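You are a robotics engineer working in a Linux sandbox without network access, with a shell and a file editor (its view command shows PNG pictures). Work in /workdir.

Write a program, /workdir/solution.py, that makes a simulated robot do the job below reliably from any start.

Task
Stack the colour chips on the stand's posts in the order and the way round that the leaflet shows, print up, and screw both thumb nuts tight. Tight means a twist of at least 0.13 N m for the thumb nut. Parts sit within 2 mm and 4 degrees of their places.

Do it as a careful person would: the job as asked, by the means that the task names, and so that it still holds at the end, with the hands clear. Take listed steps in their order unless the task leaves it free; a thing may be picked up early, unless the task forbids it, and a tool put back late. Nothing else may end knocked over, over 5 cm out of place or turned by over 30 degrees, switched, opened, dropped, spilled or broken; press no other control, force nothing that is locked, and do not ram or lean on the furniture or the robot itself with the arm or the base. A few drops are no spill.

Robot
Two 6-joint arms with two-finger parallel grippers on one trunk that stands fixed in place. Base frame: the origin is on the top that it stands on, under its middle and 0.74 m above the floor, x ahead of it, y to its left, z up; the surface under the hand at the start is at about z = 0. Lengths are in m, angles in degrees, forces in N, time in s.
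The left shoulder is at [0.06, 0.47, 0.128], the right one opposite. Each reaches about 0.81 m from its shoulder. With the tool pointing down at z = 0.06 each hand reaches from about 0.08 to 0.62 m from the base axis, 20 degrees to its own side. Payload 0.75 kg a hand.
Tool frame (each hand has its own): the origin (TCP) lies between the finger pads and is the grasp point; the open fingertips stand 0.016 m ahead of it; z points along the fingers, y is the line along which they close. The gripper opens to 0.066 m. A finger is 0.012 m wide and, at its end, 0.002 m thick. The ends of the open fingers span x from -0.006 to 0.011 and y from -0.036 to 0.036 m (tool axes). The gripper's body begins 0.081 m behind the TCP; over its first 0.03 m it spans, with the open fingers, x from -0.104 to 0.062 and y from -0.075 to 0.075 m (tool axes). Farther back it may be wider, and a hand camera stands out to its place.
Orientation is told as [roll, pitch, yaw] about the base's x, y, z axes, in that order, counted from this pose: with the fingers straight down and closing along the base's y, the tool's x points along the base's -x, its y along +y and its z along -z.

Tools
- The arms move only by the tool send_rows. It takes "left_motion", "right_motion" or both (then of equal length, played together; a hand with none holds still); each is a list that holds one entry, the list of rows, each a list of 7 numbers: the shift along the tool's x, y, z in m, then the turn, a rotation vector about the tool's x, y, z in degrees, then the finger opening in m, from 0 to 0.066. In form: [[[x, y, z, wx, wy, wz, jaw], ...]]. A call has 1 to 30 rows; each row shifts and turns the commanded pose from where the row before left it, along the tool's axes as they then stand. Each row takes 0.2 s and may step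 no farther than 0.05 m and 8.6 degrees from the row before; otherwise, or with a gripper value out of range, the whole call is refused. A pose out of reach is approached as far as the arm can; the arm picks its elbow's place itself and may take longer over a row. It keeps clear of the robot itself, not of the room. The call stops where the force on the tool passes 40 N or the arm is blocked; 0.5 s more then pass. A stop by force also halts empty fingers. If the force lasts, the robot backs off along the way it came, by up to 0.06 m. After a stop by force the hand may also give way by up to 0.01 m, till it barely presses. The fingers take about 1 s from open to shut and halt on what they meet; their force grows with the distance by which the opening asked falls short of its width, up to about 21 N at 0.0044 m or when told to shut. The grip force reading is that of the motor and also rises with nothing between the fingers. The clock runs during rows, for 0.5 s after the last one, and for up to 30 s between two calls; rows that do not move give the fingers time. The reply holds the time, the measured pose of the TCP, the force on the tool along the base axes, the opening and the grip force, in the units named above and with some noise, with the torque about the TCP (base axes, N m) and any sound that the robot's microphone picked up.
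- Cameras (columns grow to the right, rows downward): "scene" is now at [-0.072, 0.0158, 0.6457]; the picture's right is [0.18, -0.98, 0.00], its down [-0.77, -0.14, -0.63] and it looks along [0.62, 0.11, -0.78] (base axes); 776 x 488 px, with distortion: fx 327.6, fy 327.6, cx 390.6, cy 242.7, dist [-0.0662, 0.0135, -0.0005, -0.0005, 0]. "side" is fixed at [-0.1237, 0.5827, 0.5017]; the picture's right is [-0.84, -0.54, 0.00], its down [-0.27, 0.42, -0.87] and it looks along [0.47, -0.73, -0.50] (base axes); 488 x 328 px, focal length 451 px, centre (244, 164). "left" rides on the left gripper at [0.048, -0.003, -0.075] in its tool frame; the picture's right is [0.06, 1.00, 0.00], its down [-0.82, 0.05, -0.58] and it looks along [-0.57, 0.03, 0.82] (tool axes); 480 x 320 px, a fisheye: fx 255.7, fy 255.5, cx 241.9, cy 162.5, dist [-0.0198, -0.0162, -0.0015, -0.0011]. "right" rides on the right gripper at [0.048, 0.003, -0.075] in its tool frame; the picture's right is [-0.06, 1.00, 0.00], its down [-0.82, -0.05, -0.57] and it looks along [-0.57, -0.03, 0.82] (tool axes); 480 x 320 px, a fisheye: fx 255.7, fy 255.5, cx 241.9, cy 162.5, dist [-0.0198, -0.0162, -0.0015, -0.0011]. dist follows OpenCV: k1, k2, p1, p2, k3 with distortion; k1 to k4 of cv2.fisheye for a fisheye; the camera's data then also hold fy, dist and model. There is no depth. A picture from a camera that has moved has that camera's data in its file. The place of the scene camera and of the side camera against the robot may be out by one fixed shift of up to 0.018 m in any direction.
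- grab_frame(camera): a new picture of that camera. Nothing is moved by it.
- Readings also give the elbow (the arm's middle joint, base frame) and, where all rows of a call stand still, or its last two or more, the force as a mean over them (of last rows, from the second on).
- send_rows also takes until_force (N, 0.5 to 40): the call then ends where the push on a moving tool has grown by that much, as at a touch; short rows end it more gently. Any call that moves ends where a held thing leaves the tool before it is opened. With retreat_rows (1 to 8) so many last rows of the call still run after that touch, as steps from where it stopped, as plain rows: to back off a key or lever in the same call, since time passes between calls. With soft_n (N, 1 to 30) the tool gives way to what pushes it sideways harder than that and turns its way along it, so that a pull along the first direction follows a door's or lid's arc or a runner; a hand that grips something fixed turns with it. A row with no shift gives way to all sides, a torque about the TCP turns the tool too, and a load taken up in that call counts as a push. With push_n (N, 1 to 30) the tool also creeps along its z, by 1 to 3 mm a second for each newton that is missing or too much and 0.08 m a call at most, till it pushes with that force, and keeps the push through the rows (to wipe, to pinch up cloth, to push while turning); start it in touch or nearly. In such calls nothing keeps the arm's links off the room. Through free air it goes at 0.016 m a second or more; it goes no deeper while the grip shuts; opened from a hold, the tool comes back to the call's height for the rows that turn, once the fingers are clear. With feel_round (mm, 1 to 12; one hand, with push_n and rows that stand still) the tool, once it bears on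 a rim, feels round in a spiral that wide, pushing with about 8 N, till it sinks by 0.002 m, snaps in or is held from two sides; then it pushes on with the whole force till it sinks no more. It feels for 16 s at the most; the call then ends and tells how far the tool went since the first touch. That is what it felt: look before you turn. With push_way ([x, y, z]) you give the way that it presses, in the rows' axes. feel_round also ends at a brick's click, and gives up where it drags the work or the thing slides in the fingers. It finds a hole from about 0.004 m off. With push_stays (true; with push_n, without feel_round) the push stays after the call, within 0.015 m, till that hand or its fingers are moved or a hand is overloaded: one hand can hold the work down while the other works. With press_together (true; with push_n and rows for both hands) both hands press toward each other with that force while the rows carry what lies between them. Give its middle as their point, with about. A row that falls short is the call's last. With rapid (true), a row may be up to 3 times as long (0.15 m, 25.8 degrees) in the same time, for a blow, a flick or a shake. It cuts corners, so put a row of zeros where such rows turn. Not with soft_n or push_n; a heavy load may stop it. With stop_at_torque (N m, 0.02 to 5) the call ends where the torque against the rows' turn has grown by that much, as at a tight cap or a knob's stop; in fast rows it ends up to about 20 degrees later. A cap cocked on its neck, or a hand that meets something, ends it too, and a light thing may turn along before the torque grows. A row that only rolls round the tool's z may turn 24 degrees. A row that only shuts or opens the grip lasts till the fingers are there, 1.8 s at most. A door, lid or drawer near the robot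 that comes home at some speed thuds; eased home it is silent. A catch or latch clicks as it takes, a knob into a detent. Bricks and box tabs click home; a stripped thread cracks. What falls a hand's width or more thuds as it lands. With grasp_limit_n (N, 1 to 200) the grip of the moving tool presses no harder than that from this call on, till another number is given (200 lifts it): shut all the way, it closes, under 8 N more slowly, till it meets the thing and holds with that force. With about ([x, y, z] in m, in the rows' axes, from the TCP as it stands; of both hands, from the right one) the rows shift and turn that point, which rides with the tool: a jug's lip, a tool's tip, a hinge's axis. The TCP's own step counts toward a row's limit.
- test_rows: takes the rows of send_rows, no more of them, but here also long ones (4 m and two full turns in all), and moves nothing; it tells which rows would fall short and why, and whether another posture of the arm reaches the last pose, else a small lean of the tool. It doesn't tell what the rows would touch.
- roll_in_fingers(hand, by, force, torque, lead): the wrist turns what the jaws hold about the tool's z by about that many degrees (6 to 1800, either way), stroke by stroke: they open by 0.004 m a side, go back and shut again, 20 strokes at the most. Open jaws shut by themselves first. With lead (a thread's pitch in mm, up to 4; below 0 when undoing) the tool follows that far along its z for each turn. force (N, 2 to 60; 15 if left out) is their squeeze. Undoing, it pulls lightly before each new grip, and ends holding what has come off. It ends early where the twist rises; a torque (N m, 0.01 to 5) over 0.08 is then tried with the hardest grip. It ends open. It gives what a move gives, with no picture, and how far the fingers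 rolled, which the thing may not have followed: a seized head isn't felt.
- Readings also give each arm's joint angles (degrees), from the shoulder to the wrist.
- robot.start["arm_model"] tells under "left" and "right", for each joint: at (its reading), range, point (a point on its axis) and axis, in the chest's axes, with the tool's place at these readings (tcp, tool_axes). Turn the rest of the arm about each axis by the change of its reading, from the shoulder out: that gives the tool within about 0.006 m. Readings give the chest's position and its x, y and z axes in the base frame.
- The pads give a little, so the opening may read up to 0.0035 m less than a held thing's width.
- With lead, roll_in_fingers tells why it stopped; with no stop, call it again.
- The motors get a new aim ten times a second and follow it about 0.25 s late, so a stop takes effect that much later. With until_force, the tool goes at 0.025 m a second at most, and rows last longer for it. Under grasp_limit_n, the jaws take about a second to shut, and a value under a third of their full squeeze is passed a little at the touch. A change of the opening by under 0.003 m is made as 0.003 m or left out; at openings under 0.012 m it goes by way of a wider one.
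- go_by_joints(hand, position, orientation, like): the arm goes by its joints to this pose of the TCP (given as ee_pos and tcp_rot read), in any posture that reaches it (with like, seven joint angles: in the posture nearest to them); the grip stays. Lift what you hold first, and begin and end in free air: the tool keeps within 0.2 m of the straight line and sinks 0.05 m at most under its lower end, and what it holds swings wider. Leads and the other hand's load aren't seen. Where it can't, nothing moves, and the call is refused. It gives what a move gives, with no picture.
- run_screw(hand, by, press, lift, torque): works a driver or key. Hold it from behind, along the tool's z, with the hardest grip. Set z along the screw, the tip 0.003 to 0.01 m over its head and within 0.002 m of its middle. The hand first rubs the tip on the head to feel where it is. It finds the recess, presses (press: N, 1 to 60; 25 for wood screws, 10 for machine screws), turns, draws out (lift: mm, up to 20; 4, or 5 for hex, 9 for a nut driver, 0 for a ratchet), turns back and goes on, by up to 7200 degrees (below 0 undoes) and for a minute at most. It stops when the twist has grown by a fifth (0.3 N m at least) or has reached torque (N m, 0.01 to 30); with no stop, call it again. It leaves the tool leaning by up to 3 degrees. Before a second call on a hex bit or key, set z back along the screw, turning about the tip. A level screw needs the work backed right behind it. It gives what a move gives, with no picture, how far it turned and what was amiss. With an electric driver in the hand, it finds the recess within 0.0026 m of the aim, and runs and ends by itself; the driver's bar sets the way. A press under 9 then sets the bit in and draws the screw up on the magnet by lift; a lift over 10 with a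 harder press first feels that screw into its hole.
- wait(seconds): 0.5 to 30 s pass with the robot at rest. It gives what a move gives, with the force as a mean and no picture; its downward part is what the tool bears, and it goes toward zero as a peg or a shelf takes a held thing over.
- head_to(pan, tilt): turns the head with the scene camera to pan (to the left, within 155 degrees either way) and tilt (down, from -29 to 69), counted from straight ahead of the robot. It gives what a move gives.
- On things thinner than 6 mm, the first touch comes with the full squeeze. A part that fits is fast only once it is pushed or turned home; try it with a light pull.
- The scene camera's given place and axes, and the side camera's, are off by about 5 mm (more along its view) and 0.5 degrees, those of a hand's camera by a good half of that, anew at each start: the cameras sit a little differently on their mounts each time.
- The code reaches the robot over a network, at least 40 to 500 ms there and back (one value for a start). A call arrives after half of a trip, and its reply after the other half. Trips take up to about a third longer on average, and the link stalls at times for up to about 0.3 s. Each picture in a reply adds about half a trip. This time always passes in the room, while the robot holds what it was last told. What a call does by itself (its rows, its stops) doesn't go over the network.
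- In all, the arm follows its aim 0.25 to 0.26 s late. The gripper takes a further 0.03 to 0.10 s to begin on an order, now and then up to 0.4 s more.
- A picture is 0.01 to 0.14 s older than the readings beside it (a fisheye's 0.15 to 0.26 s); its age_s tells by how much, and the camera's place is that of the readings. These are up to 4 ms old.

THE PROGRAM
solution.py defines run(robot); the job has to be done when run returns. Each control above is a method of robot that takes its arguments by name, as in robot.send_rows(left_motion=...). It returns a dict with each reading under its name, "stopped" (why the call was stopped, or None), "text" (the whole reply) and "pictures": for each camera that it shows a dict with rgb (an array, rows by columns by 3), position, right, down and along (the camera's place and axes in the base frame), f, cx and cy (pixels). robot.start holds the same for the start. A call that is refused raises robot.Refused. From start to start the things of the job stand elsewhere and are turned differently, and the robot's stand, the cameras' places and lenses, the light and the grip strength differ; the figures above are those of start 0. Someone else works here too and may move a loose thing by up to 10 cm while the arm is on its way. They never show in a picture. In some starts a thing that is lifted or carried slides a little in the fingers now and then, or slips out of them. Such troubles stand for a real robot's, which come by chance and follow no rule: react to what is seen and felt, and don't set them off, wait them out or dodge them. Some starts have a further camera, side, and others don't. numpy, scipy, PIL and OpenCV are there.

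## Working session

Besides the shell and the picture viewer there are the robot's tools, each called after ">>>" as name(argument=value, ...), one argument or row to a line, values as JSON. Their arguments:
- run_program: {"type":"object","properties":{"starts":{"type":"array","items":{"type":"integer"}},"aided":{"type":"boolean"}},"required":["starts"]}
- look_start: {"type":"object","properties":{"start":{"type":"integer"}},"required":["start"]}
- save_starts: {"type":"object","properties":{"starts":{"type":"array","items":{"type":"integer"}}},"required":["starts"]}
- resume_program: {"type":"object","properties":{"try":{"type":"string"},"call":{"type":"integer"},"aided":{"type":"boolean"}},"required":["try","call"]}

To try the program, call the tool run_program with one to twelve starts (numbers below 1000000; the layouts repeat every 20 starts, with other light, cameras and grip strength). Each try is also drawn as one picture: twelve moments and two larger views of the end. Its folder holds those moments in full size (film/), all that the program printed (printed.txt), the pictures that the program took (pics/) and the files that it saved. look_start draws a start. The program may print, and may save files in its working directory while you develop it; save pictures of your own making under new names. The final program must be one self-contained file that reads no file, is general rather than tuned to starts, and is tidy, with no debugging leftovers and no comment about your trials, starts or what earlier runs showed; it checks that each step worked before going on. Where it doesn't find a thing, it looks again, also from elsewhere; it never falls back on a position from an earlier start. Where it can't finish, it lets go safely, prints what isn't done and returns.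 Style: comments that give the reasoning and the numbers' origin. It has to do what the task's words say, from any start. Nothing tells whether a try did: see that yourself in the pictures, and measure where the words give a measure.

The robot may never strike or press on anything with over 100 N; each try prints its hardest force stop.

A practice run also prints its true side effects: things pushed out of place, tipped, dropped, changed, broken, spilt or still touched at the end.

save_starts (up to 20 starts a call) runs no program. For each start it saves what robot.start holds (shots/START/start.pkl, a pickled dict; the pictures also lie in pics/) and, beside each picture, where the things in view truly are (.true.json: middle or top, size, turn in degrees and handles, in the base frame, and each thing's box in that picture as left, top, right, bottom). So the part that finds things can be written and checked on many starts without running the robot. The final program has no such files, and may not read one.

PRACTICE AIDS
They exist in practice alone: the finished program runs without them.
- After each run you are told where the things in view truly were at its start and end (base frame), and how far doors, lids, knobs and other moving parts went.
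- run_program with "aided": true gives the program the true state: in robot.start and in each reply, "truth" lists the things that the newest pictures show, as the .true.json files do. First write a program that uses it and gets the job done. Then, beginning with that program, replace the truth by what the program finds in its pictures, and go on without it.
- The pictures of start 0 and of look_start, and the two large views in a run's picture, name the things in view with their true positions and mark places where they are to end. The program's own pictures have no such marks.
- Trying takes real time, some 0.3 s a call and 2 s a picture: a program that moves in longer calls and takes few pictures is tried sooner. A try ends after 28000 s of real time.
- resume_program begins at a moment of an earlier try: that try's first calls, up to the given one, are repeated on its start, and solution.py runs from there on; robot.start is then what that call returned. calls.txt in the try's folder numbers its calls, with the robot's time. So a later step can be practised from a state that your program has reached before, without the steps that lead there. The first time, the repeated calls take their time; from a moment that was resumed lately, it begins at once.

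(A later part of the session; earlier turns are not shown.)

```bash
cd /workdir; cat src/1_geometry.py src/2_view.py
```

```text
import itertools

import cv2
import numpy as np
from scipy.optimize import least_squares, linear_sum_assignment
from scipy.spatial.transform import Rotation

MM = 0.001
DEG = np.pi / 180
TURN = 2 * np.pi


# ---------------------------------------------------------------- poses (4 x 4)

def pose(shift=(0, 0, 0), turn=(0, 0, 0)):
    T = np.eye(4)
    T[:3, :3] = cv2.Rodrigues(np.array(turn, float))[0]
    T[:3, 3] = shift
    return T


def inv(T):
    return np.linalg.inv(T)


def carry(T, points):
    return np.asarray(points, float) @ T[:3, :3].T + T[:3, 3]


def nudged(T, d):
    """T shifted by d[:3] and turned about its own origin by d[3:], both in the outer axes."""
    out = pose(T[:3, 3] + d[:3], d[3:])
    out[:3, :3] = out[:3, :3] @ T[:3, :3]
    return out


def gap(T, goal):
    """The d for which nudged(T, d) is goal."""
    turn = Rotation.from_matrix(goal[:3, :3] @ T[:3, :3].T).as_rotvec()
    return np.r_[goal[:3, 3] - T[:3, 3], turn]


def raised(T, dz):
    return pose((0, 0, dz)) @ T


def at_height(T, z):
    return raised(T, z - T[2, 3])


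def flat(x, y, z, yaw=0.0):
    return pose((x, y, z), (0, 0, yaw))


def yaw_of(T):
    return np.arctan2(T[1, 0], T[0, 0])


def tilt_of(T):
    return np.arccos(np.clip(T[2, 2], -1, 1))


def spread(x, y, z, roll, pitch, yaw):
    """Covariance of a pose from its standard deviations in mm and degrees."""
    return np.diag(np.r_[np.array([x, y, z]) * MM, np.array([roll, pitch, yaw]) * DEG] ** 2 + 1e-12)


FINGERS_DOWN = np.diag([-1.0, 1.0, -1.0, 1.0])
NUDGED = spread(2, 2, 0, 0, 0, 2)        # the doubt about a loose thing that has been touched


# ---------------------------------------------------------------- shapes of the kit
# Dimensions in mm, by photogrammetry of the parts. A chip's x points to its neck, the
# stand's x to the narrow end of its pedestal, and the board's x away from the robot.

class Shape:
    """Upright prisms: points on their rims to look for, and boxes that hide other things.

    A rim point holds x, y, its outward normal, two heights (that of the sharpest edge when the
    side wall faces the camera, NaN if there is none then, and when it faces away), and 1 if the
    picture is known to get lighter outward of it."""

    def __init__(self):
        self.rim = np.zeros((0, 7))
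        self.boxes = []

    def points(self, xy, normal, z, outward=0):
        z = np.broadcast_to(z, (len(xy), 2))
        self.rim = np.vstack([self.rim, np.c_[xy * MM, normal, z * MM, np.full(len(xy), outward)]])

    def line(self, a, b, z, step=2.0, outward=0):
        """An edge from a to b, with the material on its left, and its mirror image in y."""
        a, b = np.array(a, float), np.array(b, float)
        length = np.linalg.norm(b - a)
        n = max(2, round(length / step))
        xy = a + (np.arange(n)[:, None] + 0.5) / n * (b - a)
        normal = np.tile([b[1] - a[1], a[0] - b[0]], (n, 1)) / length
        for side in (1, -1):
            self.points(xy * (1, side), normal * (1, side), z, outward)

    def circle(self, x, radius, z, n, hole=False):
        angle = np.arange(n) * 2 * np.pi / n
        out = np.c_[np.cos(angle), np.sin(angle)]
        self.points(out * radius + (x, 0), -out if hole else out, z)

    def box(self, x, y, z):
        self.boxes.append(np.sort([x, y, z]).T * MM)


CHIP_WIDTH, CHIP_THICK = 42 * MM, 3.15 * MM
HOLES = np.array([[-31, 0, 0], [37, 0, 0]]) * MM         # a chip's origin is on its top face
POSTS = np.array([[-27, 0, 74], [41, 0, 74]]) * MM       # tips; heights count from the table
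SEAT_X = POSTS[0, 0] - HOLES[0, 0]                       # a stacked chip's middle on the stand
POST_TOP, PEDESTAL_TOP, RAIL_TOP, BOARD_TOP = 74 * MM, 30 * MM, 16 * MM, 8 * MM
BOARD_HALF = np.array([140, 335]) * MM
NUT_WIDTH, NUT_HEIGHT = 26 * MM, 14 * MM                 # a nut's origin is its middle
FREE_THREAD = 5.80 * TURN                                # a nut is on its seat after 6 turns
NUT_FOOT = np.array([[0, 0, -NUT_HEIGHT / 2]])
LEAFLET_MIDDLE, LEAFLET_LEAN = 133 * MM, 28 * DEG
RACK_ROWS = (-65, 63)
RACK_PLACES = [flat(x * MM, y * MM, RAIL_TOP + CHIP_THICK)
               for x in RACK_ROWS for y in (-260, -186, -112, 112, 186, 260)]
CHIP_OUTLINE = [(-47, 16), (-45.5, 19.5), (-42, 21), (19.5, 21), (22, 19.5), (24, 17), (27, 10), (47, 10)]
CHIP_OUTLINE += [(x, -y) for x, y in reversed(CHIP_OUTLINE)]


def nut_hull(knurls):
    """Rings round a nut, as radius and height: its top face, its knurled head and its collar."""
    return np.array([(r * np.cos(a), r * np.sin(a), z) for a in np.arange(0, 360, 10) * DEG
                     for r, z in ((12.4, 7), (12.7, 6), (knurls, -2), (7, -7))]) * MM


# Seen from afar and aslant, the lower knurls mirror the table and hardly show as brass.
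NUT_HULL, NUT_FROM_AFAR = nut_hull(12.7), nut_hull(12.0)


def chip_shape():
    s = Shape()
    s.line((-47, 15), (-47, 0), 0)
    s.line((18, 21), (-41, 21), 0)
    s.line((26.2, 12), (24, 17), 0)
    s.line((45, 10), (29, 10), 0)
    s.line((47, 0), (47, 7.5), 0, 1.5)
    for hole in HOLES:
        s.circle(hole[0] / MM, 3.5, 0, 14, hole=True)
    s.box((-47, 27), (-21, 21), (-3.1, 0))
    s.box((27, 47), (-10, 10), (-3.1, 0))
    return s


def stand_shape(chips=0, bottom=np.nan):
    """The stand with so many chips on it. Its edges are bevelled, so they show about a millimetre under
    the faces. The foot's bottom edge merges with its shadow and serves for a rough search only."""
    s = Shape()
    for a, b in (((-65, 41), (-65, 0)), ((61, 44.93), (-61, 44.93)), ((65, 0), (65, 41))):
        s.line(a, b, (bottom, 18.64), outward=1)
    s.box((-65, 65), (-45, 45), (8, 20))
    s.box((-39, 23), (-15, 15), (20, 30))
    s.box((23, 49), (-8, 8), (20, 30))
    for post in POSTS / MM:
        s.box((post[0] - 3, post[0] + 3), (-3, 3), (30, 74))
    if chips:
        z = (30, 30 + chips * CHIP_THICK / MM)
        s.box((-43, 31), (-21, 21), z)
        s.box((31, 51), (-10, 10), z)
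    else:
        for a, b in (((-38.8, 13), (-38.8, 0)), ((21, 14.8), (-37, 14.8)), ((23, 10), (23, 14)),
                     ((47.5, 8), (25, 8)), ((49.1, 0), (49.1, 7))):
            s.line(a, b, 29.35)
    return s


def board_shape():
    s = Shape()
    x, y = 139.85, 334.8
    for a, b in (((-x, 330), (-x, 0)), ((136, y), (-136, y)), ((x, 0), (x, 330))):
        s.line(a, b, (0.7, 7.3), 7)
    for rail in (row + dx for row in RACK_ROWS for dx in (-41, 27.95)):
        s.line((rail - 3, 283), (rail - 3, 89), 15.7, 4)
        s.line((rail + 3, 89), (rail + 3, 283), 15.7, 4)
        s.line((rail - 2, 87), (rail + 2, 87), 15.7, 1)
        s.line((rail + 2, 285), (rail - 2, 285), 15.7, 1)
        for side in (1, -1):
            s.box((rail - 3, rail + 3), (87 * side, 285 * side), (8, 16))
    s.box((-140, 140), (-335, 335), (0, 8))
    return s


def leaflet_shape():
    """An A3 sheet that leans back, as a flight of steps in front of it. Its origin is under its middle."""
    s = Shape()
    for z in range(0, 280, 40):
        s.box(((z - LEAFLET_MIDDLE / MM) * np.tan(LEAFLET_LEAN), 80), (-210, 210), (0, z + 40))
    return s


def block_shape(half, z):
    s = Shape()
    s.box((-half, half), (-half, half), z)
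    return s


CHIP, BOARD, LEAFLET = chip_shape(), board_shape(), leaflet_shape()
NUT, POLE = block_shape(13, (-7, 7)), block_shape(30, (0, 700))

# Edges of one finger in tool axes, y counted outward from its gripping face: the inner
# side, the tip and the outer side. They were triangulated from the hand cameras.
FINGER_EDGES = np.array([[[-20.5, 4.8, -44], [-1, 0, 15.9]], [[0.4, 0, 15.9], [4.5, 0, 16]],
                         [[8, 0.9, 16], [19.6, 9, -48.2]]]) * MM
FINGER_OUTLINE = np.array([[-30, 6, -70], [-20.5, 4.8, -44], [-1, 0, 16], [8, 1, 16], [19, 24, -36],
                           [25, 32, -42], [25, 90, -42], [-30, 90, -70]]) * MM
PAD_X, TIP_Z = 2.4 * MM, 16 * MM                         # middle of a fingertip
TIPS = np.array([[PAD_X, 0, TIP_Z]])
WIDE_OPEN = 0.066


class Thing:
    def __init__(self, name, shape, T, doubt=None):
        self.name, self.shape, self.T = name, shape, T
        self.doubt = doubt        # covariance of T; None holds the thing fixed in a fit
        self.blank = False        # a chip that was last seen print down
        self.seen = 0             # rim points that were in view in the last fit
        self.match = 0.0          # share of them that lay on an edge of the picture


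# ---------------------------------------------------------------- pictures

class View:
    """A picture, its lens, and the camera's pose T in the frame that the caller works in."""

    def __init__(self, picture):
        self.rgb = np.asarray(picture["rgb"]).astype(np.float32)
        axes = np.column_stack([picture["right"], picture["down"], picture["along"]])
        self.told = pose(picture["position"], Rotation.from_matrix(axes).as_rotvec())
        self.T = self.told
        self.focal = np.array([picture["f"], picture.get("fy", picture["f"])])
        self.centre = np.array([picture["cx"], picture["cy"]])
        self.k = np.array(picture.get("dist", np.zeros(5)))
        self.fisheye = picture.get("model") == "fisheye"
        self.white = None         # the colour of a white thing, once the board has been found
        self.hidden = np.ones(self.rgb.shape[:2], np.uint8)
        self.hidden[4:-4, 4:-4] = 0
        if self.fisheye:          # the image circle ends about one focal length from the centre
            rows, columns = np.indices(self.hidden.shape)
            self.hidden[np.hypot(columns - self.centre[0], rows - self.centre[1]) > self.focal[0]] = 1

    def lens(self, Q):
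        """Pixels of points that are given in the camera's axes."""
        k = self.k
        if self.fisheye:
            r = np.hypot(Q[..., 0], Q[..., 1]) + 1e-12
            t = np.minimum(np.arctan2(r, Q[..., 2]), 1.45)
            bent = t * np.polyval([k[3], k[2], k[1], k[0], 1], t * t)
            return Q[..., :2] * (bent / r)[..., None] * self.focal + self.centre
        depth = np.maximum(Q[..., 2], 0.05)
        x, y = Q[..., 0] / depth, Q[..., 1] / depth
        r2 = x * x + y * y
        gain = np.polyval([k[4], k[1], k[0], 1], r2)
        bent = [x * gain + 2 * k[2] * x * y + k[3] * (r2 + 2 * x * x),
                y * gain + k[2] * (r2 + 2 * y * y) + 2 * k[3] * x * y]
        return np.stack(bent, -1) * self.focal + self.centre

    def project(self, X):
        return self.lens((X - self.T[:3, 3]) @ self.T[:3, :3])

    def across(self, X, tangent):
        """Pixels of edge points and the unit vectors across the edge there."""
        uv = self.project(X)
        along = self.project(X + 1e-4 * tangent) - uv
        along /= np.linalg.norm(along, axis=1, keepdims=True) + 1e-12
        return uv, np.c_[-along[:, 1], along[:, 0]]

    def sample(self, uv, image=None):
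        uv = np.clip(uv, -10, 10000).astype(np.float32)
        return cv2.remap(self.rgb if image is None else image, uv[..., 0], uv[..., 1],
                         cv2.INTER_CUBIC, borderMode=cv2.BORDER_REPLICATE)

    def index(self, uv):
        rows, columns = self.hidden.shape
        return (np.clip(uv[..., 1] + 0.5, 0, rows - 1).astype(int),
                np.clip(uv[..., 0] + 0.5, 0, columns - 1).astype(int))

    def shows(self, uv):
        return self.hidden[self.index(uv)] == 0

    def hide(self, outline, margin=5):
        """Mark what lies inside a polygon in space as not to be looked at."""
        share = np.linspace(0, 1, 8)[:, None]
        X = np.vstack([a + share * (b - a) for a, b in zip(outline, np.roll(outline, -1, 0))])
        uv = np.clip(self.project(X), -5000, 5000).round().astype(np.int32)
        cv2.fillPoly(self.hidden, [uv], 1)
        cv2.polylines(self.hidden, [uv], True, 1, 2 * margin)

    def nearest_edge(self, uv, normal, reach, image=None, outward=0):
        """Offset along each normal (px) of the strongest near edge, and its strength."""
        steps = np.arange(-reach - 1, reach + 1.01, 0.25)
        strip = np.atleast_3d(self.sample(uv[:, None] + steps[:, None] * normal[:, None], image))
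        rise = strip[:, 4:] - strip[:, :-4]
        slope = np.linalg.norm(rise, axis=2) * (rise.sum(axis=2).T * outward >= 0).T
        before, here, after, steps = slope[:, :-4], slope[:, 2:-2], slope[:, 4:], steps[4:-4]
        peak = (here >= slope[:, 1:-3]) & (here >= slope[:, 3:-1]) & (here > np.maximum(before, after))
        best = np.argmax(here * peak * np.exp(-0.6 * (steps / reach) ** 2), axis=1)
        a, b, c, found = (x[np.arange(len(uv)), best] for x in (before, here, after, peak))
        return steps[best] + np.clip(0.25 * (a - c) / (a - 2 * b + c - 1e-6), -0.3, 0.3), b * found


def rim_points(thing, eye):
    """A thing's rim points as they show from the point eye, and their tangents."""
    rim = thing.shape.rim
    eye = carry(inv(thing.T), eye)
    facing = np.sum((eye[:2] - rim[:, :2]) * rim[:, 2:4], axis=1) > 0.08 * eye[2]     # by more than a sliver
    points = np.c_[rim[:, :2], np.where(facing, rim[:, 4], rim[:, 5])]
    tangents = np.c_[-rim[:, 3], rim[:, 2], np.zeros(len(rim))]
    return carry(thing.T, points), tangents @ thing.T[:3, :3].T


def unblocked(X, eye, things, owner=None):
    """Which of the points X no thing's box hides from eye, with 1.5 mm to spare."""
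    clear = np.ones(len(X), bool)
    spare = np.array([1.5, 1.5, 0]) * MM
    for number, thing in enumerate(things):
        back = inv(thing.T)
        start = carry(back, X)
        way = carry(back, eye) - start + 1e-12
        for low, high in thing.shape.boxes:
            a, b = (low - spare - start) / way, (high + spare - start) / way
            enter, leave = np.minimum(a, b).max(axis=1), np.maximum(a, b).min(axis=1)
            hit = (leave > enter) & (leave > 0.002) & (enter < 1)
            if owner is not None:                    # a rim lies on its own box
                hit &= (owner != number) | (enter > 0)
            clear &= ~hit
    return clear


def visible_rims(view, things, blockers=()):
    eye = view.T[:3, 3]
    rims = [rim_points(thing, eye) for thing in things]
    X, tangent = (np.vstack(part) for part in zip(*rims))
    owner = np.repeat(np.arange(len(things)), [len(rim[0]) for rim in rims])
    outward = np.concatenate([thing.shape.rim[:, 6] for thing in things])
    uv, normal = view.across(np.nan_to_num(X), tangent)
    keep = np.flatnonzero(view.shows(uv) & np.isfinite(X[:, 2]))
    keep = keep[unblocked(X[keep], eye, list(things) + list(blockers), owner[keep])]
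    return X[keep], uv[keep], normal[keep], owner[keep], outward[keep]


def pose_slopes(view, X, normal, origin):
    """How far (px) each edge point moves across its edge when nudged about origin."""
    uv = view.project(X)
    G = np.column_stack([np.sum((view.project(X + step) - uv) * normal, axis=1)
                         for step in 1e-6 * np.eye(3)]) / 1e-6
    return np.c_[G, np.cross(X - origin, G)]


EDGE_STRENGTH = 9.0     # grey levels a pixel: above the cameras' grain
EDGE_NOISE = 0.5        # px; single edges are better, but neighbours share their errors


def fit(view, things, view_doubt=None, reaches=(6, 4, 2.5, 1.5, 1.5), blockers=(), image=None):
    """Move the camera and the things, as far as their doubts allow, till their rims lie on
    the picture's edges. Returns the covariances that remain, the camera's first."""
    bodies = [view] + list(things)
    doubts = [view_doubt] + [thing.doubt for thing in things]
    free = [i for i, doubt in enumerate(doubts) if doubt is not None]
    before = [body.T for body in bodies]
    prior = np.zeros((6 * len(free),) * 2)
    for j, i in enumerate(free):
        prior[6 * j:6 * j + 6, 6 * j:6 * j + 6] = inv(doubts[i])
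    information = prior
    for thing in things:
        thing.seen, thing.match = 0, 0.0
    for reach in reaches:
        X, uv, normal, owner, outward = visible_rims(view, things, blockers)
        if len(X) < 10:
            break
        offset, strength = view.nearest_edge(uv, normal, reach, image, outward)
        J = np.zeros((len(X), len(prior)))
        for j, i in enumerate(free):
            mine = owner == i - 1 if i else slice(None)
            slopes = pose_slopes(view, X[mine], normal[mine], bodies[i].T[:3, 3])
            J[mine, 6 * j:6 * j + 6] = slopes if i else -slopes
        trust = (strength > EDGE_STRENGTH) * np.minimum(strength / (4 * EDGE_STRENGTH), 1)
        back = np.concatenate([gap(bodies[i].T, before[i]) for i in free])
        step = np.zeros(len(prior))
        for width in reach / np.array([1.5, 2.5, 4, 4, 4]):      # Cauchy weights, ever stricter
            weight = trust / (1 + ((offset - J @ step) / width) ** 2) / EDGE_NOISE ** 2
            information = (J.T * weight) @ J + prior
            step = np.linalg.solve(information, (J.T * weight) @ offset + prior @ back)
        for j, i in enumerate(free):
            bodies[i].T = nudged(bodies[i].T, step[6 * j:6 * j + 6])
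        on_edge = (strength > EDGE_STRENGTH) & (np.abs(offset - J @ step) < 0.7)
        for number, thing in enumerate(things):
            thing.seen = int(np.sum(owner == number))
            thing.match = np.sum(on_edge[owner == number]) / max(thing.seen, 1)
    left = inv(information)
    for j, i in enumerate(free):
        doubts[i] = left[6 * j:6 * j + 6, 6 * j:6 * j + 6]
    return doubts


def overall_match(things):
    return sum(t.match * t.seen for t in things) / max(sum(t.seen for t in things), 1)


def swing_onto(view, things, span, blockers=()):
    """First guesses for a fit: the camera turned, within span, so that most rims meet edges."""
    X, _, normal, *_ = visible_rims(view, things, blockers)
    stride = len(X) // 300 + 1
    X, normal = X[::stride], normal[::stride]
    soft = cv2.GaussianBlur(view.rgb, (0, 0), 2.5)
    gx, gy = cv2.Sobel(soft, -1, 1, 0) / 8, cv2.Sobel(soft, -1, 0, 1) / 8
    angles = np.arange(-span, span + 1e-6, DEG)
    turns = np.stack(np.meshgrid(angles, angles, angles[::2]), -1).reshape(-1, 3)
    axes = view.T[:3, :3] @ Rotation.from_rotvec(turns).as_matrix()
    at = view.index(view.lens((X - view.T[:3, 3]) @ axes))
    slope = np.linalg.norm(gx[at] * normal[:, :1] + gy[at] * normal[:, 1:], axis=2)
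    score = (np.minimum(slope, 10) * (view.hidden[at] == 0)).sum(axis=1)
    guesses = []
    for _ in range(3):
        best = turns[np.argmax(score)]
        guesses.append(view.T @ pose(turn=best))
        score[np.linalg.norm(turns - best, axis=1) < 2.5 * DEG] = 0
    return guesses
```

```bash
cd /workdir; cat src/3_find.py
```

```text
# ---------------------------------------------------------------- finding things anywhere

class Plan:
    """A picture resampled onto the x-y plane of the pose T, where shapes have their true size."""

    def __init__(self, view, T, half, pixel=2 * MM):
        self.T, self.pixel = T, pixel
        x, y = np.meshgrid(*(np.arange(-h, h, pixel) for h in half))
        self.xy = np.dstack([x, y])
        self.points = carry(T, np.dstack([x, y, 0 * x]))
        uv = view.project(self.points)
        self.rgb, self.shown = np.maximum(view.sample(uv), 0), view.shows(uv)

    def stencil(self, polygon, yaw, radius):
        """A polygon (mm) drawn about the middle of a square image."""
        n = int(radius * MM / self.pixel) + 1
        corners = np.array(polygon) @ flat(0, 0, 0, yaw)[:2, :2].T * MM / self.pixel + n
        image = np.zeros((2 * n + 1,) * 2, np.uint8)
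        cv2.fillPoly(image, [(corners * 16).round().astype(np.int32)], 1, shift=4)
        return image

    def search(self, likeness, outline, yaws, band=8):
        """The best poses of an outline (mm) with likeness 1 in a band inside it and 0 in a band outside,
        one for each yaw, as (score, pose), the best first. What is hidden counts for nothing."""
        image = np.where(self.shown, likeness - 0.5, 0).astype(np.float32)
        radius = np.linalg.norm(outline, axis=1).max() + band
        brush = cv2.getStructuringElement(cv2.MORPH_ELLIPSE, (2 * int(band * MM / self.pixel) + 1,) * 2)
        found = []
        for yaw in yaws:
            whole = self.stencil(outline, yaw, radius)
            inside, around = whole - cv2.erode(whole, brush), cv2.dilate(whole, brush) - whole
            score = cv2.filter2D(image, -1, inside / inside.sum() - around / around.sum(),
                                 borderType=cv2.BORDER_CONSTANT)
            best = np.unravel_index(np.argmax(score), score.shape)
            found.append((score[best], self.T @ flat(*self.xy[best], 0, yaw)))
        return sorted(found, key=lambda item: -item[0])


def rectangle(x, y):
    return [(-x, -y), (x, -y), (x, y), (-x, y)]


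# Colours as shares of white, the medians over all cameras. The board serves as a grey card.
CHIP_COLOURS = {
    "black": (0.17, 0.16, 0.16), "blue": (0.20, 0.33, 0.84), "brown": (0.55, 0.28, 0.17),
    "green": (0.33, 0.70, 0.23), "orange": (1.07, 0.60, 0.15), "pink": (1.06, 0.70, 0.88),
    "purple": (0.57, 0.28, 0.79), "red": (0.80, 0.18, 0.17), "teal": (0.18, 0.69, 0.73),
    "white": (1.09, 1.08, 1.12), "yellow": (1.05, 0.92, 0.15)}
LETTERED_WHITE = ("black", "blue", "brown", "purple", "red", "teal")
BOARD_GREY, STAND_GREY, RAIL_WOOD = (0.47, 0.47, 0.50), (0.31, 0.31, 0.31), (0.88, 0.73, 0.56)
SHADE = 0.55                                         # the share of the light that is left under a hand
SCENE_DOUBT = spread(12, 12, 12, 0.7, 0.7, 0.7)      # its mount's play and its fixed shift together


def white_of(view):
    plan = Plan(view, flat(0, 0, BOARD_TOP), BOARD_HALF, 5 * MM)
    return np.median(plan.rgb[plan.shown], axis=0) / BOARD_GREY


def colour_gaps(rgb, colours, dimmest=0.75):
    """Distances to the colours, allowing for light that is that dim or a fifth brighter."""
    gaps = []
    for colour in np.array(list(colours)):
        light = np.clip(rgb @ colour / (colour @ colour), dimmest, 1.2)
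        gaps.append(np.linalg.norm(rgb - light[..., None] * colour, axis=-1))
    return np.array(gaps)


def has_colour(rgb, name, dimmest=0.75):
    """Where the chip's colour explains the picture better than that of any other part of the kit."""
    rivals = [colour for other, colour in CHIP_COLOURS.items() if other != name]
    nearest_rival = colour_gaps(rgb, [*rivals, BOARD_GREY, STAND_GREY, RAIL_WOOD]).min(axis=0)
    return colour_gaps(rgb, [CHIP_COLOURS[name]], dimmest)[0] < nearest_rival


def colour_share(view, chip):
    """How much of the chip's face, where the chip is thought to be, shows its colour."""
    face = Plan(view, chip.T @ flat(-12 * MM, 0, 0), (31 * MM, 18 * MM))
    return np.sum(has_colour(face.rgb / view.white, chip.name, SHADE) & face.shown) / max(face.shown.sum(), 1)


def is_there(view, chip):
    """Whether the last fit saw the chip. Gloss and shade may rob it of most of its colour, and a dark
    ground of half of its edges, but not both at once."""
    return chip.seen > 40 and chip.match > 0.4 and chip.match * colour_share(view, chip) > 0.13


def shows_print(view, chip):
    """A chip's back is blank. Over 1.2 mm along the chip, which is the way its gloss runs, grain makes steps
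    of 5 grey levels, dark lettering of 12 or more and white lettering of 48 or more."""
    face = Plan(view, chip.T, (18 * MM, 12 * MM), 0.4 * MM)
    soft = cv2.GaussianBlur(face.rgb, (0, 0), 1)
    steps = np.linalg.norm(soft[:, 3:] - soft[:, :-3], axis=2)
    return np.percentile(steps, 92) > (25 if chip.name in LETTERED_WHITE else 7)


def find_board(view):
    """The board's pose in the base frame, from the scene camera: a dark plate on a light table."""
    plan = Plan(view, flat(0.35, 0, BOARD_TOP), (0.4, 0.75), 4 * MM)
    grey = plan.rgb.min(axis=2)
    dark = np.clip(2 - 2 * grey / np.percentile(grey[plan.shown], 90), 0, 1)      # half as light
    score, T = plan.search(dark, rectangle(*BOARD_HALF / MM), np.arange(-40, 41, 2) * DEG, 16)[0]
    board = Thing("board", BOARD, at_height(T, 0), spread(10, 10, 0, 0, 0, 2))
    fit(view, [board], SCENE_DOUBT, (5, 4, 3, 2, 1.5, 1.5))
    if score < 0.2 or board.match < 0.45:
        return None
    view.T = inv(board.T) @ view.T
    view.white = white_of(view)
    return board.T


def find_stand(view, chips):
    """The stand is darker than the board, and its white lettering marks the wide end."""
    plan = Plan(view, flat(0, 0, 0.016), BOARD_HALF)
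    dark = np.clip(2 - 2 * (plan.rgb / view.white / BOARD_GREY).max(axis=2), 0, 1)
    score, T = plan.search(dark, rectangle(66, 45), np.arange(0, 180, 4) * DEG)[0]

    def lettering(T):
        strips = [Plan(view, at_height(T, 0.02) @ flat(-0.054, y, 0), (0.007, 0.008), MM) for y in (-0.027, 0.027)]
        return min(strip.rgb.std() for strip in strips)

    T = max(T, T @ flat(0, 0, 0, np.pi), key=lettering)
    stand = Thing("stand", stand_shape(chips, bottom=10), at_height(T, 0), spread(4, 4, 0, 0, 0, 4))
    fit(view, [stand], None, (4, 2.5, 1.5, 1.5))
    return stand if score > 0.1 and stand.match > 0.4 else None


def find_chip(view, name, middle, half, heights):
    """The chip of that colour within half of middle, at any yaw and near one of the heights."""
    found = []
    for z in heights:
        plan = Plan(view, flat(*middle, z), half)
        found += plan.search(has_colour(plan.rgb / view.white, name), CHIP_OUTLINE, np.arange(0, 360, 6) * DEG)[:3]
    # The scene camera is too far off to tell height and tilt.
    doubt = spread(4, 4, 6, 10, 10, 4) if view.fisheye else spread(4, 4, 0, 0, 0, 4)
    chips = [Thing(name, CHIP, T, doubt) for score, T in found if score > 0.4]
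    for chip in chips:
        fit(view, [chip], None, (8, 6, 4, 2.5, 1.5, 1.5) if view.fisheye else (2.5, 1.5, 1.5))
    return max(chips, key=lambda chip: chip.match * chip.seen, default=None)


def fit_held_chip(view, chip):
    """Where the chip sits in the fingers (all in tool axes). Tells whether it matched."""
    image = view.rgb
    if np.ptp(CHIP_COLOURS[chip.name]) > 0.2:        # gloss on the bevel is white, so mute white
        image = 2 * view.rgb - 1.6 * view.rgb.mean(axis=2, keepdims=True)
    before, tries = chip.T, []
    chip.doubt = spread(2, 0.7, 1.5, 2, 3, 1.5)
    for slid in (False, True):
        chip.T = slid_chip(view, chip.name, before) if slid else before
        fit(view, [chip], None, (5, 4, 2.5, 1.5, 1.5), image=image)
        tries.append((chip.match, chip.T))
    chip.match, T = max(tries, key=lambda item: item[0])
    chip.T = T if chip.match > 0.5 else before
    return chip.match > 0.5


def slid_chip(view, name, T):
    """A chip can slide along the pads and swing between them. Of such poses near T, this is the
    one with most of the chip's colour 1.5 mm inside its rim and least of it 1.5 mm outside."""
    face = cv2.GaussianBlur(has_colour(view.rgb / view.white, name) - 0.5, (0, 0), 2) * (view.hidden == 0)
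    rim = np.c_[CHIP.rim[:, :2], CHIP.rim[:, 4]]
    out = np.c_[CHIP.rim[:, 2:4], np.zeros(len(rim))] * 1.5 * MM
    slides = np.array([(x, 0, z) for x in range(-20, 21) for z in range(-8, 9)]) * MM
    found = []
    for swing in np.arange(-40, 41, 2) * DEG:
        swung = nudged(T, np.r_[0, 0, 0, 0, swing, 0])
        inside, outside = (face[view.index(view.project(carry(swung, X) + slides[:, None]))].sum(axis=1)
                           for X in (rim - out, rim + out))
        best = np.argmax(inside - outside)
        found.append((inside[best] - outside[best], pose(slides[best]) @ swung))
    return max(found, key=lambda item: item[0])[1]


def brass_mask(view, plan):
    def morphed(mask, operation, width):
        brush = cv2.getStructuringElement(cv2.MORPH_ELLIPSE, (int(width * MM / plan.pixel) | 1,) * 2)
        return cv2.morphologyEx(mask.astype(np.uint8), operation, brush)

    red, green, blue = cv2.split(plan.rgb / view.white)
    # In light and in shade, brass has under three quarters as much blue as red and green.
    brass = (blue < 0.77 * (red + green) / 2 - 0.03) & (green > 0.48 * red) & (green < 1.15 * red)
    glare = morphed(brass, cv2.MORPH_CLOSE, 24) & (plan.rgb.max(axis=2) > 235)
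    # Close the gaps between the knurls, and drop the rails, whose wood is yellowish too.
    return morphed(morphed(brass | glare, cv2.MORPH_CLOSE, 3), cv2.MORPH_OPEN, 9)


def brass_patches(view, plan):
    """Outlines (in the plan's x and y) of the brass-coloured patches that have a nut's size."""
    patches = []
    for contour in cv2.findContours(brass_mask(view, plan), cv2.RETR_EXTERNAL, cv2.CHAIN_APPROX_NONE)[0]:
        short, long = np.sort(cv2.minAreaRect(contour)[1]) * plan.pixel / NUT_WIDTH
        if short > 0.35 and 0.75 < long < 1.8:
            patches.append(plan.xy[contour[:, 0, 1], contour[:, 0, 0]])
    return patches


def find_nuts(view, middle, half):
    plan = Plan(view, flat(*middle, 0.012), half, MM)
    return [plan.T @ flat(*patch.mean(axis=0), 0) for patch in brass_patches(view, plan)]


COMPASS = np.array([(np.cos(a), np.sin(a)) for a in np.arange(0, 360, 15) * DEG]).T


def nut_silhouette(view, T):
    """The eye and how far the nut near T reaches each way, as seen against the plane of T."""
    plan = Plan(view, T, (0.04, 0.04), 0.3 * MM)
    patches = [p for p in brass_patches(view, plan) if np.linalg.norm(p.mean(axis=0)) < 0.016]
    return (T, view.T[:3, 3], (patches[0] @ COMPASS).max(axis=0)) if patches else None


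def fit_nut(silhouettes, guess, free, hull=NUT_FROM_AFAR):
    """The nut's pose that explains the silhouettes, changed only in the parts of a nudge that free
    lists, and its misfit: about 1 when they are met to 0.4 mm."""
    basis = np.diag([MM] * 3 + [DEG] * 3)[free]

    def misfits(d):
        rings, out = carry(nudged(guess, d @ basis), hull), []
        for T, eye, reach in silhouettes:
            X, eye = carry(inv(T), rings), carry(inv(T), eye)
            cast = eye[:2] + (X - eye)[:, :2] * eye[2] / (eye[2] - X[:, 2:])
            out.append(((cast @ COMPASS).max(axis=0) - reach) / (0.4 * MM))
        return np.concatenate(out)

    best = least_squares(misfits, np.zeros(len(free)), loss="soft_l1", max_nfev=30, ftol=1e-3)
    return 2 * best.cost / len(best.fun), nudged(guess, best.x @ basis)


def resting(T, ground):
    """A nut's pose T, brought down onto the height ground."""
    return raised(T, ground - carry(T, NUT_HULL)[:, 2].min())


def follow_nut(view, nut):
    """Shift the nut, level, onto its silhouette. Tells whether it has one."""
    silhouette = nut_silhouette(view, flat(*nut.T[:3, 3]))
    if silhouette:
        nut.T = fit_nut([silhouette], nut.T, [0, 1], NUT_HULL)[1]
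    return silhouette is not None


def nut_pose(silhouettes, ground_at):
    """The misfit and pose of the best of the ways in which a nut can rest: upright, on its head,
    on its side, or tipped by 35 degrees onto the rims of its collar and its head."""
    middle = fit_nut(silhouettes, silhouettes[0][0], [0, 1, 2])[1]
    grounds = {ground_at(middle @ flat(*way * 8 * MM, 0)) for way in COMPASS.T[::6]}    # it may be at an edge
    fits = []
    for tilt, yaw in [(0, 0), (180, 0)] + [(tilt, yaw) for tilt in (35, 90) for yaw in (0, 90, 180, 270)]:
        guess = middle @ flat(0, 0, 0, yaw * DEG) @ pose(turn=(0, -tilt * DEG, 0))
        free = [0, 1, 5] if tilt % 180 else [0, 1]
        fits += [fit_nut(silhouettes, resting(guess, ground), free) for ground in grounds]
    nut_pose.fits = fits
    return min(fits, key=lambda item: item[0])


# The leaflet: an A3 sheet that leans back behind the board, with 5 x 3 panels under a title.
# Places in mm from a panel's upper left corner; each step's chip hovers over the stand.
PANEL_PITCH = np.array([80.5, 88.7])
PANEL_STAND = [(3, 67), (35, 84), (76, 59), (56, 50), (56, 30), (16, 38), (20, 56)]
PANEL_CHIPS = [(36, 39.5 - 0.55 * step) for step in range(11)]      # higher as the stack grows
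PANEL_PAPER = (27, 16)


def read_leaflet(view):
    """The chips' colours in the order of panels 2 to 12 and the leaflet's pose, or None for both."""
    pixel = 2.5
    corners = np.array([(column, row) for row in range(3) for column in range(5)]) * PANEL_PITCH + (0, 28)
    ink = np.zeros((int(295 / pixel), int(403 / pixel)), np.float32)
    title, top_view = [(5, 6), (287, 6), (287, 24), (5, 24)], np.add(rectangle(23, 34), (40, 48))
    drawings = [corner + PANEL_STAND for corner in (*corners[:13], corners[13] - (0, 10))]
    for polygon in drawings + [corners[14] + top_view, title]:
        cv2.fillPoly(ink, [np.int32(np.multiply(polygon, 16 / pixel))], 1, shift=4)
    upright = pose(turn=Rotation.from_euler("xz", (-TURN / 4 - LEAFLET_LEAN, -TURN / 4)).as_rotvec())
    found = []
    for x in np.arange(0.16, 0.37, 0.015):
        for yaw in np.arange(-12, 13, 2) * DEG:
            plan = Plan(view, flat(x, 0, LEAFLET_MIDDLE, yaw) @ upright, (0.45, 0.18), pixel * MM)
            score = -cv2.matchTemplate(plan.rgb.min(axis=2), ink, cv2.TM_CCOEFF_NORMED)
            best = np.unravel_index(np.argmax(score), score.shape)
            found.append((score[best], plan.T @ flat(*plan.xy[best], 0)))
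    score, sheet = max(found, key=lambda item: item[0])

    def colour_at(place):
        patch = Plan(view, sheet @ flat(*place * MM, 0), (7 * MM, 4 * MM), MM)
        return np.median(patch.rgb, axis=(0, 1))

    printed = np.array([colour_at(corner + chip) / colour_at(corner + PANEL_PAPER)
                        for corner, chip in zip(corners[1:], PANEL_CHIPS)])
    gaps = colour_gaps(printed * 1.1, CHIP_COLOURS.values()).T      # paper is as light as the white chip
    steps, colours = linear_sum_assignment(gaps)
    if score < 0.5 or gaps[steps, colours].max() > 0.3:
        return None, None
    middle = sheet @ flat(0.201, 0.147, 0) @ inv(upright)
    return [list(CHIP_COLOURS)[i] for i in colours], at_height(middle, 0)
```

```bash
cd /workdir; cat src/4_arm.py
```

```text
# ---------------------------------------------------------------- arms

class Trouble(Exception):
    """A step did not work; the caller looks again or gives up."""


SHOULDER, WRIST = np.eye(6)[[1, 5]]
# How far each joint's aim can lead it before it breaks loose (from single-joint ramps).
FRICTION = np.array([0.22, 1.05, 0.7, 0.45, 0.55, 0.42]) * DEG
WIGGLE = FRICTION * (1.6, -1.6, -1.6, 2.6, 1.8, 1.8)       # the first swing is upward
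WRIST_STIFFNESS = 0.14 / DEG       # N m; the slope of the torque reading, without that reading's noise
STRETCHED = 11 * DEG         # the elbow's reading when the arm is straight
ROLL_END = 160 * DEG         # the last joint stops at 175 degrees either way
TRAVEL_Z = 0.115             # the fingertips then pass 25 mm over the posts


def steps_for(way, shift, turn):
    return int(max(np.linalg.norm(way[:3]) / shift, np.linalg.norm(way[3:]) / turn)) + 1


def row_pose(row):
    return pose(row[:3], row[3:6] * DEG)


class Chain:
    """An arm's kinematics as its motors know them (robot.start["arm_model"])."""

    def __init__(self, start, hand):
        model = start["arm_model"][hand]
        self.used = [i for i, axis in enumerate(model["axis"]) if np.any(axis)]
        chest = np.array([0, 0, start["chest position"][2]])
        self.home = np.radians(model["at"])[self.used]
        self.limits = np.radians(model["range"])[self.used]
        self.points = np.array(model["point"])[self.used] + chest
        self.axes = np.array(model["axis"])[self.used]
        self.axes /= np.linalg.norm(self.axes, axis=1, keepdims=True)
        turn = Rotation.from_matrix(np.transpose(model["tool_axes"])).as_rotvec()
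        self.tool = pose(model["tcp"] + chest, turn)

    def forward(self, q):
        """The tool's pose and its Jacobian."""
        T, axes, points = np.eye(4), [], []
        for axis, point, angle in zip(self.axes, self.points, q - self.home):
            axes.append(T[:3, :3] @ axis)
            points.append(carry(T, point))
            joint = pose(point, axis * angle)
            joint[:3, 3] -= joint[:3, :3] @ point
            T = T @ joint
        T = T @ self.tool
        return T, np.c_[np.cross(axes, T[:3, 3] - points), axes].T


class Arm:
    """Moves one hand to poses in the board's frame.

    The readings are off by some millimetres and degrees. A Kalman filter learns that error
    from the hand's pictures; its state is a shift and turn of the base (0:6), the joints'
    offsets (6:12), a shift and turn of the tool (12:18) and the sag of shoulder and elbow."""

    def __init__(self, robot, hand):
        self.robot, self.hand = robot, hand
        self.side = 1 if hand == "left" else -1
        self.chain = Chain(robot.start, hand)
        self.rebase(np.eye(4))
        self.command = self.chain.tool           # the commanded pose, where the next row starts
        self.was_stopped = False
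        self.sag = np.array([0, -0.2, -0.1, 0.1, 0, 0]) * DEG      # command less angle, at rest
        self.jaw = WIDE_OPEN
        self.held = None                         # a Thing whose pose is in tool axes
        self.read(robot.start)
        self.told_mounts = [inv(self.reading) @ View(robot.start["pictures"][hand]).told]
        self.mount = self.told_mounts[0]         # the camera's true pose in tool axes
        self.mount_match = 0.0                   # share of the fingers' outline that bears it out
        self.last_look = self.q
        self.white = None                        # as this hand's camera sees it

    def rebase(self, base):
        """Begin to learn afresh, from the robot's base in the board's frame as the scene camera tells it."""
        self.base, self.error, self.calibrated = base, np.zeros(20), False
        self.doubt = np.diag(np.r_[[10 * MM] * 3, [0.7 * DEG] * 3, np.array([1, 1, 1, 2, 2, 3]) * DEG,
                                   np.array([0.5, 0.5, 3]) * MM, [0.5 * DEG] * 3, [1.5 * DEG] * 2] ** 2)

    def read(self, reply):
        """Joint angles from all the readings: the place is told to 0.1 mm, angles to 0.1 degree."""
        turn = Rotation.from_euler("xyz", reply[self.hand + "_tcp_rot"], degrees=True)
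        self.reading = pose(reply[self.hand + "_ee_pos"], turn.as_rotvec()) @ FINGERS_DOWN
        self.q = self.joints_at(self.reading, np.radians(reply[self.hand + "_joint angles"])[self.chain.used])
        self.opening = reply[self.hand + "_opening"]
        self.reply = reply

    def joints_at(self, reading, near):
        for _ in range(3):
            T, J = self.chain.forward(near)
            near = near + np.linalg.solve(J.T @ J + 1e-6 * np.eye(6), J.T @ gap(T, reading))
        return near

    def model(self, q):
        """The tool's true pose for motor angles q, its Jacobian, and its slopes in the state."""
        e = self.error
        lever = self.chain.forward(q)[1][2, 1:3]
        T, J = self.chain.forward(q + e[6:12] + np.r_[0, lever * e[18:], 0, 0, 0])
        base = nudged(self.base, e[:6])
        T = base @ T @ pose(e[12:15], e[15:18])
        J = np.kron(np.eye(2), base[:3, :3]) @ J
        by_base = np.eye(6)
        by_base[:3, 3:] = np.cross(T[:3, 3] - base[:3, 3], np.eye(3))
        return T, J, np.c_[by_base, J, np.kron(np.eye(2), T[:3, :3]), J[:, 1:3] * lever]

    @property
    def aim(self):
        return self.joints_at(self.command, self.q)

    @property
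    def tool(self):
        return self.model(self.q)[0]

    def solve(self, goal, q=None):
        """Joint angles for a pose, near q or else with the elbow up, or None."""
        if q is None:
            T = inv(self.base) @ goal @ FINGERS_DOWN
            x, y = (T[:3, 3] - self.chain.points[0])[:2]
            swing = np.arctan2(y, x)
            q = np.array([swing, 30 * DEG, 70 * DEG, 0, 80 * DEG, yaw_of(flat(0, 0, 0, swing - yaw_of(T)))])
        low, high = self.chain.limits[:, 0] + 3 * DEG, self.chain.limits[:, 1] - 3 * DEG
        low[2] = STRETCHED + 6 * DEG
        for _ in range(20):
            T, J, _ = self.model(q)
            miss = gap(T, goal)
            if np.abs(miss).max() < 1e-5:
                return q
            step = np.linalg.solve(J.T @ J + 1e-6 * np.eye(6), J.T @ miss)
            q = np.clip(q + step / max(1, np.abs(step).max() / 0.5), low, high)
        return None

    def reaches(self, goal):
        """Whether goal and the place over it leave the elbow and the wrist room for corrections."""
        for T in (at_height(goal, TRAVEL_Z), goal):
            q = self.solve(T)
            if q is None or q[2] < STRETCHED + 25 * DEG or q[4] < 15 * DEG or abs(q[5]) > ROLL_END:
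                return False
        return True

    # -- looking

    def picture(self):
        """A picture in tool axes with the fingers masked."""
        view = View(self.robot.grab_frame(camera=self.hand)["pictures"][self.hand])
        # The picture's own pose is fresher than the last reading, as the joints creep.
        self.told_mounts.append(inv(self.reading) @ view.told)
        first = self.told_mounts[0]
        told_mount = nudged(first, np.median([gap(first, m) for m in self.told_mounts[-40:]], axis=0))
        self.q = self.joints_at(view.told @ inv(told_mount), self.q)
        view.T, view.white = self.mount, self.white
        for side in (1, -1):
            view.hide((FINGER_OUTLINE + (0, self.opening / 2, 0)) * (1, side, 1))
        return view

    def find_mount(self):
        """Where the camera truly sits, from the outline of the open fingers."""
        view = self.picture()
        dark = 40 * np.log(np.minimum(view.rgb.max(axis=2), 80) + 10)   # mutes the background
        X, tangent = [], []
        for side in (1, -1):
            for (a, b), n in zip((FINGER_EDGES + (0, self.opening / 2, 0)) * (1, side, 1), (24, 8, 24)):
                X.extend(a + np.linspace(0.05, 0.93, n)[:, None] * (b - a))
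                tangent.extend([b - a] * n)
        X, tangent = np.array(X), np.array(tangent)
        results = []
        for shift in itertools.product(np.arange(-8, 9, 4) * MM, repeat=3):      # a fit pulls in from 3 mm
            view.T = pose(shift) @ self.told_mounts[0]
            for reach in (16, 12, 8, 6, 4, 3, 2, 2):
                uv, normal = view.across(X, tangent)
                offset, strength = view.nearest_edge(uv, normal, reach, dark)
                J = -pose_slopes(view, X, normal, view.T[:3, 3])[:, :3]
                weight = (strength > 4) / (1 + (3 * offset / reach) ** 2)
                step = np.linalg.solve((J.T * weight) @ J + 1e5 * np.eye(3), (J.T * weight) @ offset)
                view.T = pose(step) @ view.T
            results.append((np.mean((strength > 4) & (np.abs(offset) < 0.8)), view.T))
        match, mount = max(results, key=lambda result: result[0])
        if match > self.mount_match:
            self.mount_match, self.mount = match, mount

    def locate(self, view, things):
        """Fit a picture from this hand to the things and learn the arm's error from it.
        The view is left in the board's frame. Tells whether the picture matched."""
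        # What the model leaves out grows with the way from the last picture.
        way = min(np.abs(self.q - self.last_look).max() / (15 * DEG), 1)
        base_and_wrist = np.ix_([0, 1, 2, 9, 10, 11], [0, 1, 2, 9, 10, 11])
        self.doubt[base_and_wrist] += spread(*[0.15 + 0.5 * way] * 3, *[0.03 + 0.12 * way] * 3)
        self.last_look = self.q
        tool, _, H = self.model(self.q)
        expected = tool @ self.mount
        H[:3] += np.cross(H[3:].T, expected[:3, 3] - tool[:3, 3]).T
        S = H @ self.doubt @ H.T
        poses = [thing.T for thing in things]

        def attempt(guess, doubt, reaches):
            view.T = guess
            for thing, T in zip(things, poses):
                thing.T = T
            left = fit(view, things, doubt, reaches, self.blockers(guess))
            return overall_match(things), view.T, left

        near = expected, S, (6, 4, 2.5, 1.5, 1.5)
        match, _, left = attempt(*near)
        if match < 0.7 or not self.calibrated:
            view.T, loose = expected, S + spread(5, 5, 5, 3, 3, 3)
            guesses = [expected] + swing_onto(view, things, 9 * DEG, self.blockers(expected))
            best = max((attempt(g, loose, (12, 9, 6, 4, 2.5)) for g in guesses), key=lambda a: a[0])
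            match, _, left = attempt(best[1], loose, (4, 2.5, 1.5, 1.5))
            # A few edges fit almost anywhere, so only plain evidence may overturn what has been learnt.
            if self.calibrated and (match < 0.78 or sum(thing.seen for thing in things) < 200):
                match, _, left = attempt(*near)
        if match < 0.55:
            view.T = expected
            for thing, T in zip(things, poses):
                thing.T, thing.match = T, 0.0
            return False
        gain = self.doubt @ H.T @ inv(S)
        for _ in range(3):                       # the first correction is too big to be linear
            self.error += gain @ gap(self.tool @ self.mount, view.T)
        self.doubt -= gain @ (S - left[0]) @ gain.T
        for thing, T, doubt in zip(things, poses, left[1:]):
            # A jump of three deviations, or a glimpse of one edge, is more likely a neighbour's edge.
            if np.linalg.norm(gap(T, thing.T)[:3]) > 6 * MM:
                thing.match = 0.0
            if thing.seen < 55 or thing.match < 0.55:
                thing.T = T
            elif doubt is not None:
                thing.doubt = doubt + spread(0.05, 0.05, 0, 0, 0, 0.04)
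        return True

    def blockers(self, camera):
        if self.held is None:
            return []
        return [Thing(self.held.name, self.held.shape, camera @ inv(self.mount) @ self.held.T)]

    # -- moving

    def call(self, control, **arguments):
        """Run one of the robot's controls. Any stop is trouble."""
        try:
            self.read(control(**arguments))
        except self.robot.Refused as refusal:
            raise Trouble("a move was refused: %s" % refusal)
        stop = self.reply["stopped"] or ("out of reach" if "out of reach" in self.reply["text"] else "")
        if stop:
            self.command, self.was_stopped = self.reading, True      # it goes on from about where it stands
            raise Trouble("the %s hand: %s" % (self.hand, stop))

    def send(self, rows, **options):
        for first in range(0, len(rows), 30):
            part = np.array(rows[first:first + 30])
            self.jaw = part[-1, 6]
            self.call(self.robot.send_rows, **{self.hand + "_motion": [part.tolist()]}, **options)
            for row in part:
                self.command = self.command @ row_pose(row)

    def restart(self):
        """After a stop the command is known only roughly. Naming a pose outright makes it exact again."""
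        if self.was_stopped:
            self.command, self.was_stopped = self.reading, False
            told = {"position": "_ee_pos", "orientation": "_tcp_rot", "like": "_joint angles"}
            self.call(self.robot.go_by_joints, hand=self.hand,
                      **{name: list(self.reply[self.hand + key]) for name, key in told.items()})

    def play(self, path, jaws=None):
        """Aim the joints at each set of angles in path in turn, with one row each where a row may
        go that far. The robot rounds the rows, so each one makes up for the rounding of the last."""
        rows, command, last = [], self.command, self.aim
        for q, jaw in zip(path, np.broadcast_to(self.jaw if jaws is None else jaws, len(path))):
            n = steps_for(gap(command, self.chain.forward(q)[0]), 0.048, 8.2 * DEG)
            for last in np.linspace(last, q, n + 1)[1:]:
                step = gap(np.eye(4), inv(command) @ self.chain.forward(last)[0])
                rows.append(np.r_[step[:3].round(4), (step[3:] / DEG).round(2), jaw])
                command = command @ row_pose(rows[-1])
        self.send(rows)

    def path_through(self, goals, step):
        """Joint angles along straight lines. The last joint is turned apart from the others,
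        since the short way round may lead through its stop."""
        path = [self.q]
        for goal in goals:
            start, end = path[-1], self.solve(goal)
            if end is None:
                raise Trouble("out of the %s hand's reach" % self.hand)
            q = start * (1 - WRIST)
            T = self.model(q)[0]
            way = gap(T, self.model(end * (1 - WRIST))[0])
            n = max(steps_for(way, step, 7 * DEG), int(abs(end[5] - start[5]) / (7 * DEG)))
            for share in np.arange(1, n + 1) / n:
                q = self.solve(nudged(T, way * share), q)
                if q is None:
                    raise Trouble("the way is out of the %s hand's reach" % self.hand)
                path.append(q * (1 - WRIST) + (start + (end - start) * share) * WRIST)

    def go(self, *goals, step=0.03, jaw=None):
        """Move through the goals, with each joint's aim ahead of it by most of its friction."""
        path = self.path_through(goals, step)
        aims = path[1:] + self.sag + 0.7 * FRICTION * np.tanh(np.diff(path, axis=0) / (0.05 * DEG))
        self.play([*aims, aims[-1]], jaw)

    def poise(self, goal, height, jaw=None):
        """Come to rest that high over goal, so that the shoulder alone can take the tool there.
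        A fading wiggle that starts wider than the friction leaves each joint on its aim."""
        q = self.solve(goal)
        if q is None:
            raise Trouble("out of the %s hand's reach" % self.hand)
        over = self.model(q + SHOULDER * height / self.model(q)[1][2, 1])[0]
        path = self.path_through([over], 0.02)[1:] + self.sag
        self.play([*path, *(path[-1] + WIGGLE * (-1) ** i * (1 - i / 18) for i in range(19))], jaw)
        self.sag += 0.3 * (self.aim - self.q - self.sag)

    def miss(self, goal, points):
        """By how much the points (tool axes) will miss their places when the shoulder lowers them."""
        tool, J, _ = self.model(self.q)
        landing = self.model(self.q + SHOULDER * (goal[2, 3] - tool[2, 3]) / J[2, 1])[0]
        return np.linalg.norm((carry(landing, points) - carry(goal, points))[:, :2], axis=1).max()

    def lower(self, z, within=1.5 * MM, press=0.7 * DEG):
        """Lower the tool to height z by the shoulder, while friction holds the other joints.
        The aim gets no more than press beyond the friction. Tells whether the tool got there."""
        for attempt in range(5):
            tool, J, _ = self.model(self.q)
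            lead = self.aim[1] - self.q[1] - self.sag[1]
            if tool[2, 3] < z + within or lead > FRICTION[1] + press - 0.15 * DEG:
                break
            way = (z - tool[2, 3]) / J[2, 1]
            way = min(way, FRICTION[1] + press - lead) if attempt else way + 0.7 * FRICTION[1] - lead
            n = int(abs(way) / (0.4 * DEG)) + 1
            self.play([self.aim + SHOULDER * way * min(i / n, 1) for i in range(1, n + 2)])
        return self.tool[2, 3] < z + within

    def rise(self):
        """Straight up to the height for travel, the first centimetres slowly."""
        if self.tool[2, 3] < TRAVEL_Z - 0.01:
            self.go(at_height(self.tool, TRAVEL_Z), step=0.012)

    def grip(self, jaw):
        """Stop pushing on anything, then set the fingers."""
        self.play([self.q + self.sag] * 3, [self.jaw, jaw, jaw])

    def roll(self, angle, jaw, **options):
        """Set the fingers, then turn the last joint alone; a row may roll 24 degrees.
        Returns the torque that its motor is left with."""
        n = int(abs(angle) / (23 * DEG)) + 1
        turns = [0] * int(jaw != self.jaw) + [round(angle / n / DEG, 2)] * n + [0]
        self.send([(0, 0, 0, 0, 0, turn, jaw) for turn in turns], **options)
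        return WRIST_STIFFNESS * (self.aim[5] - self.q[5])
```

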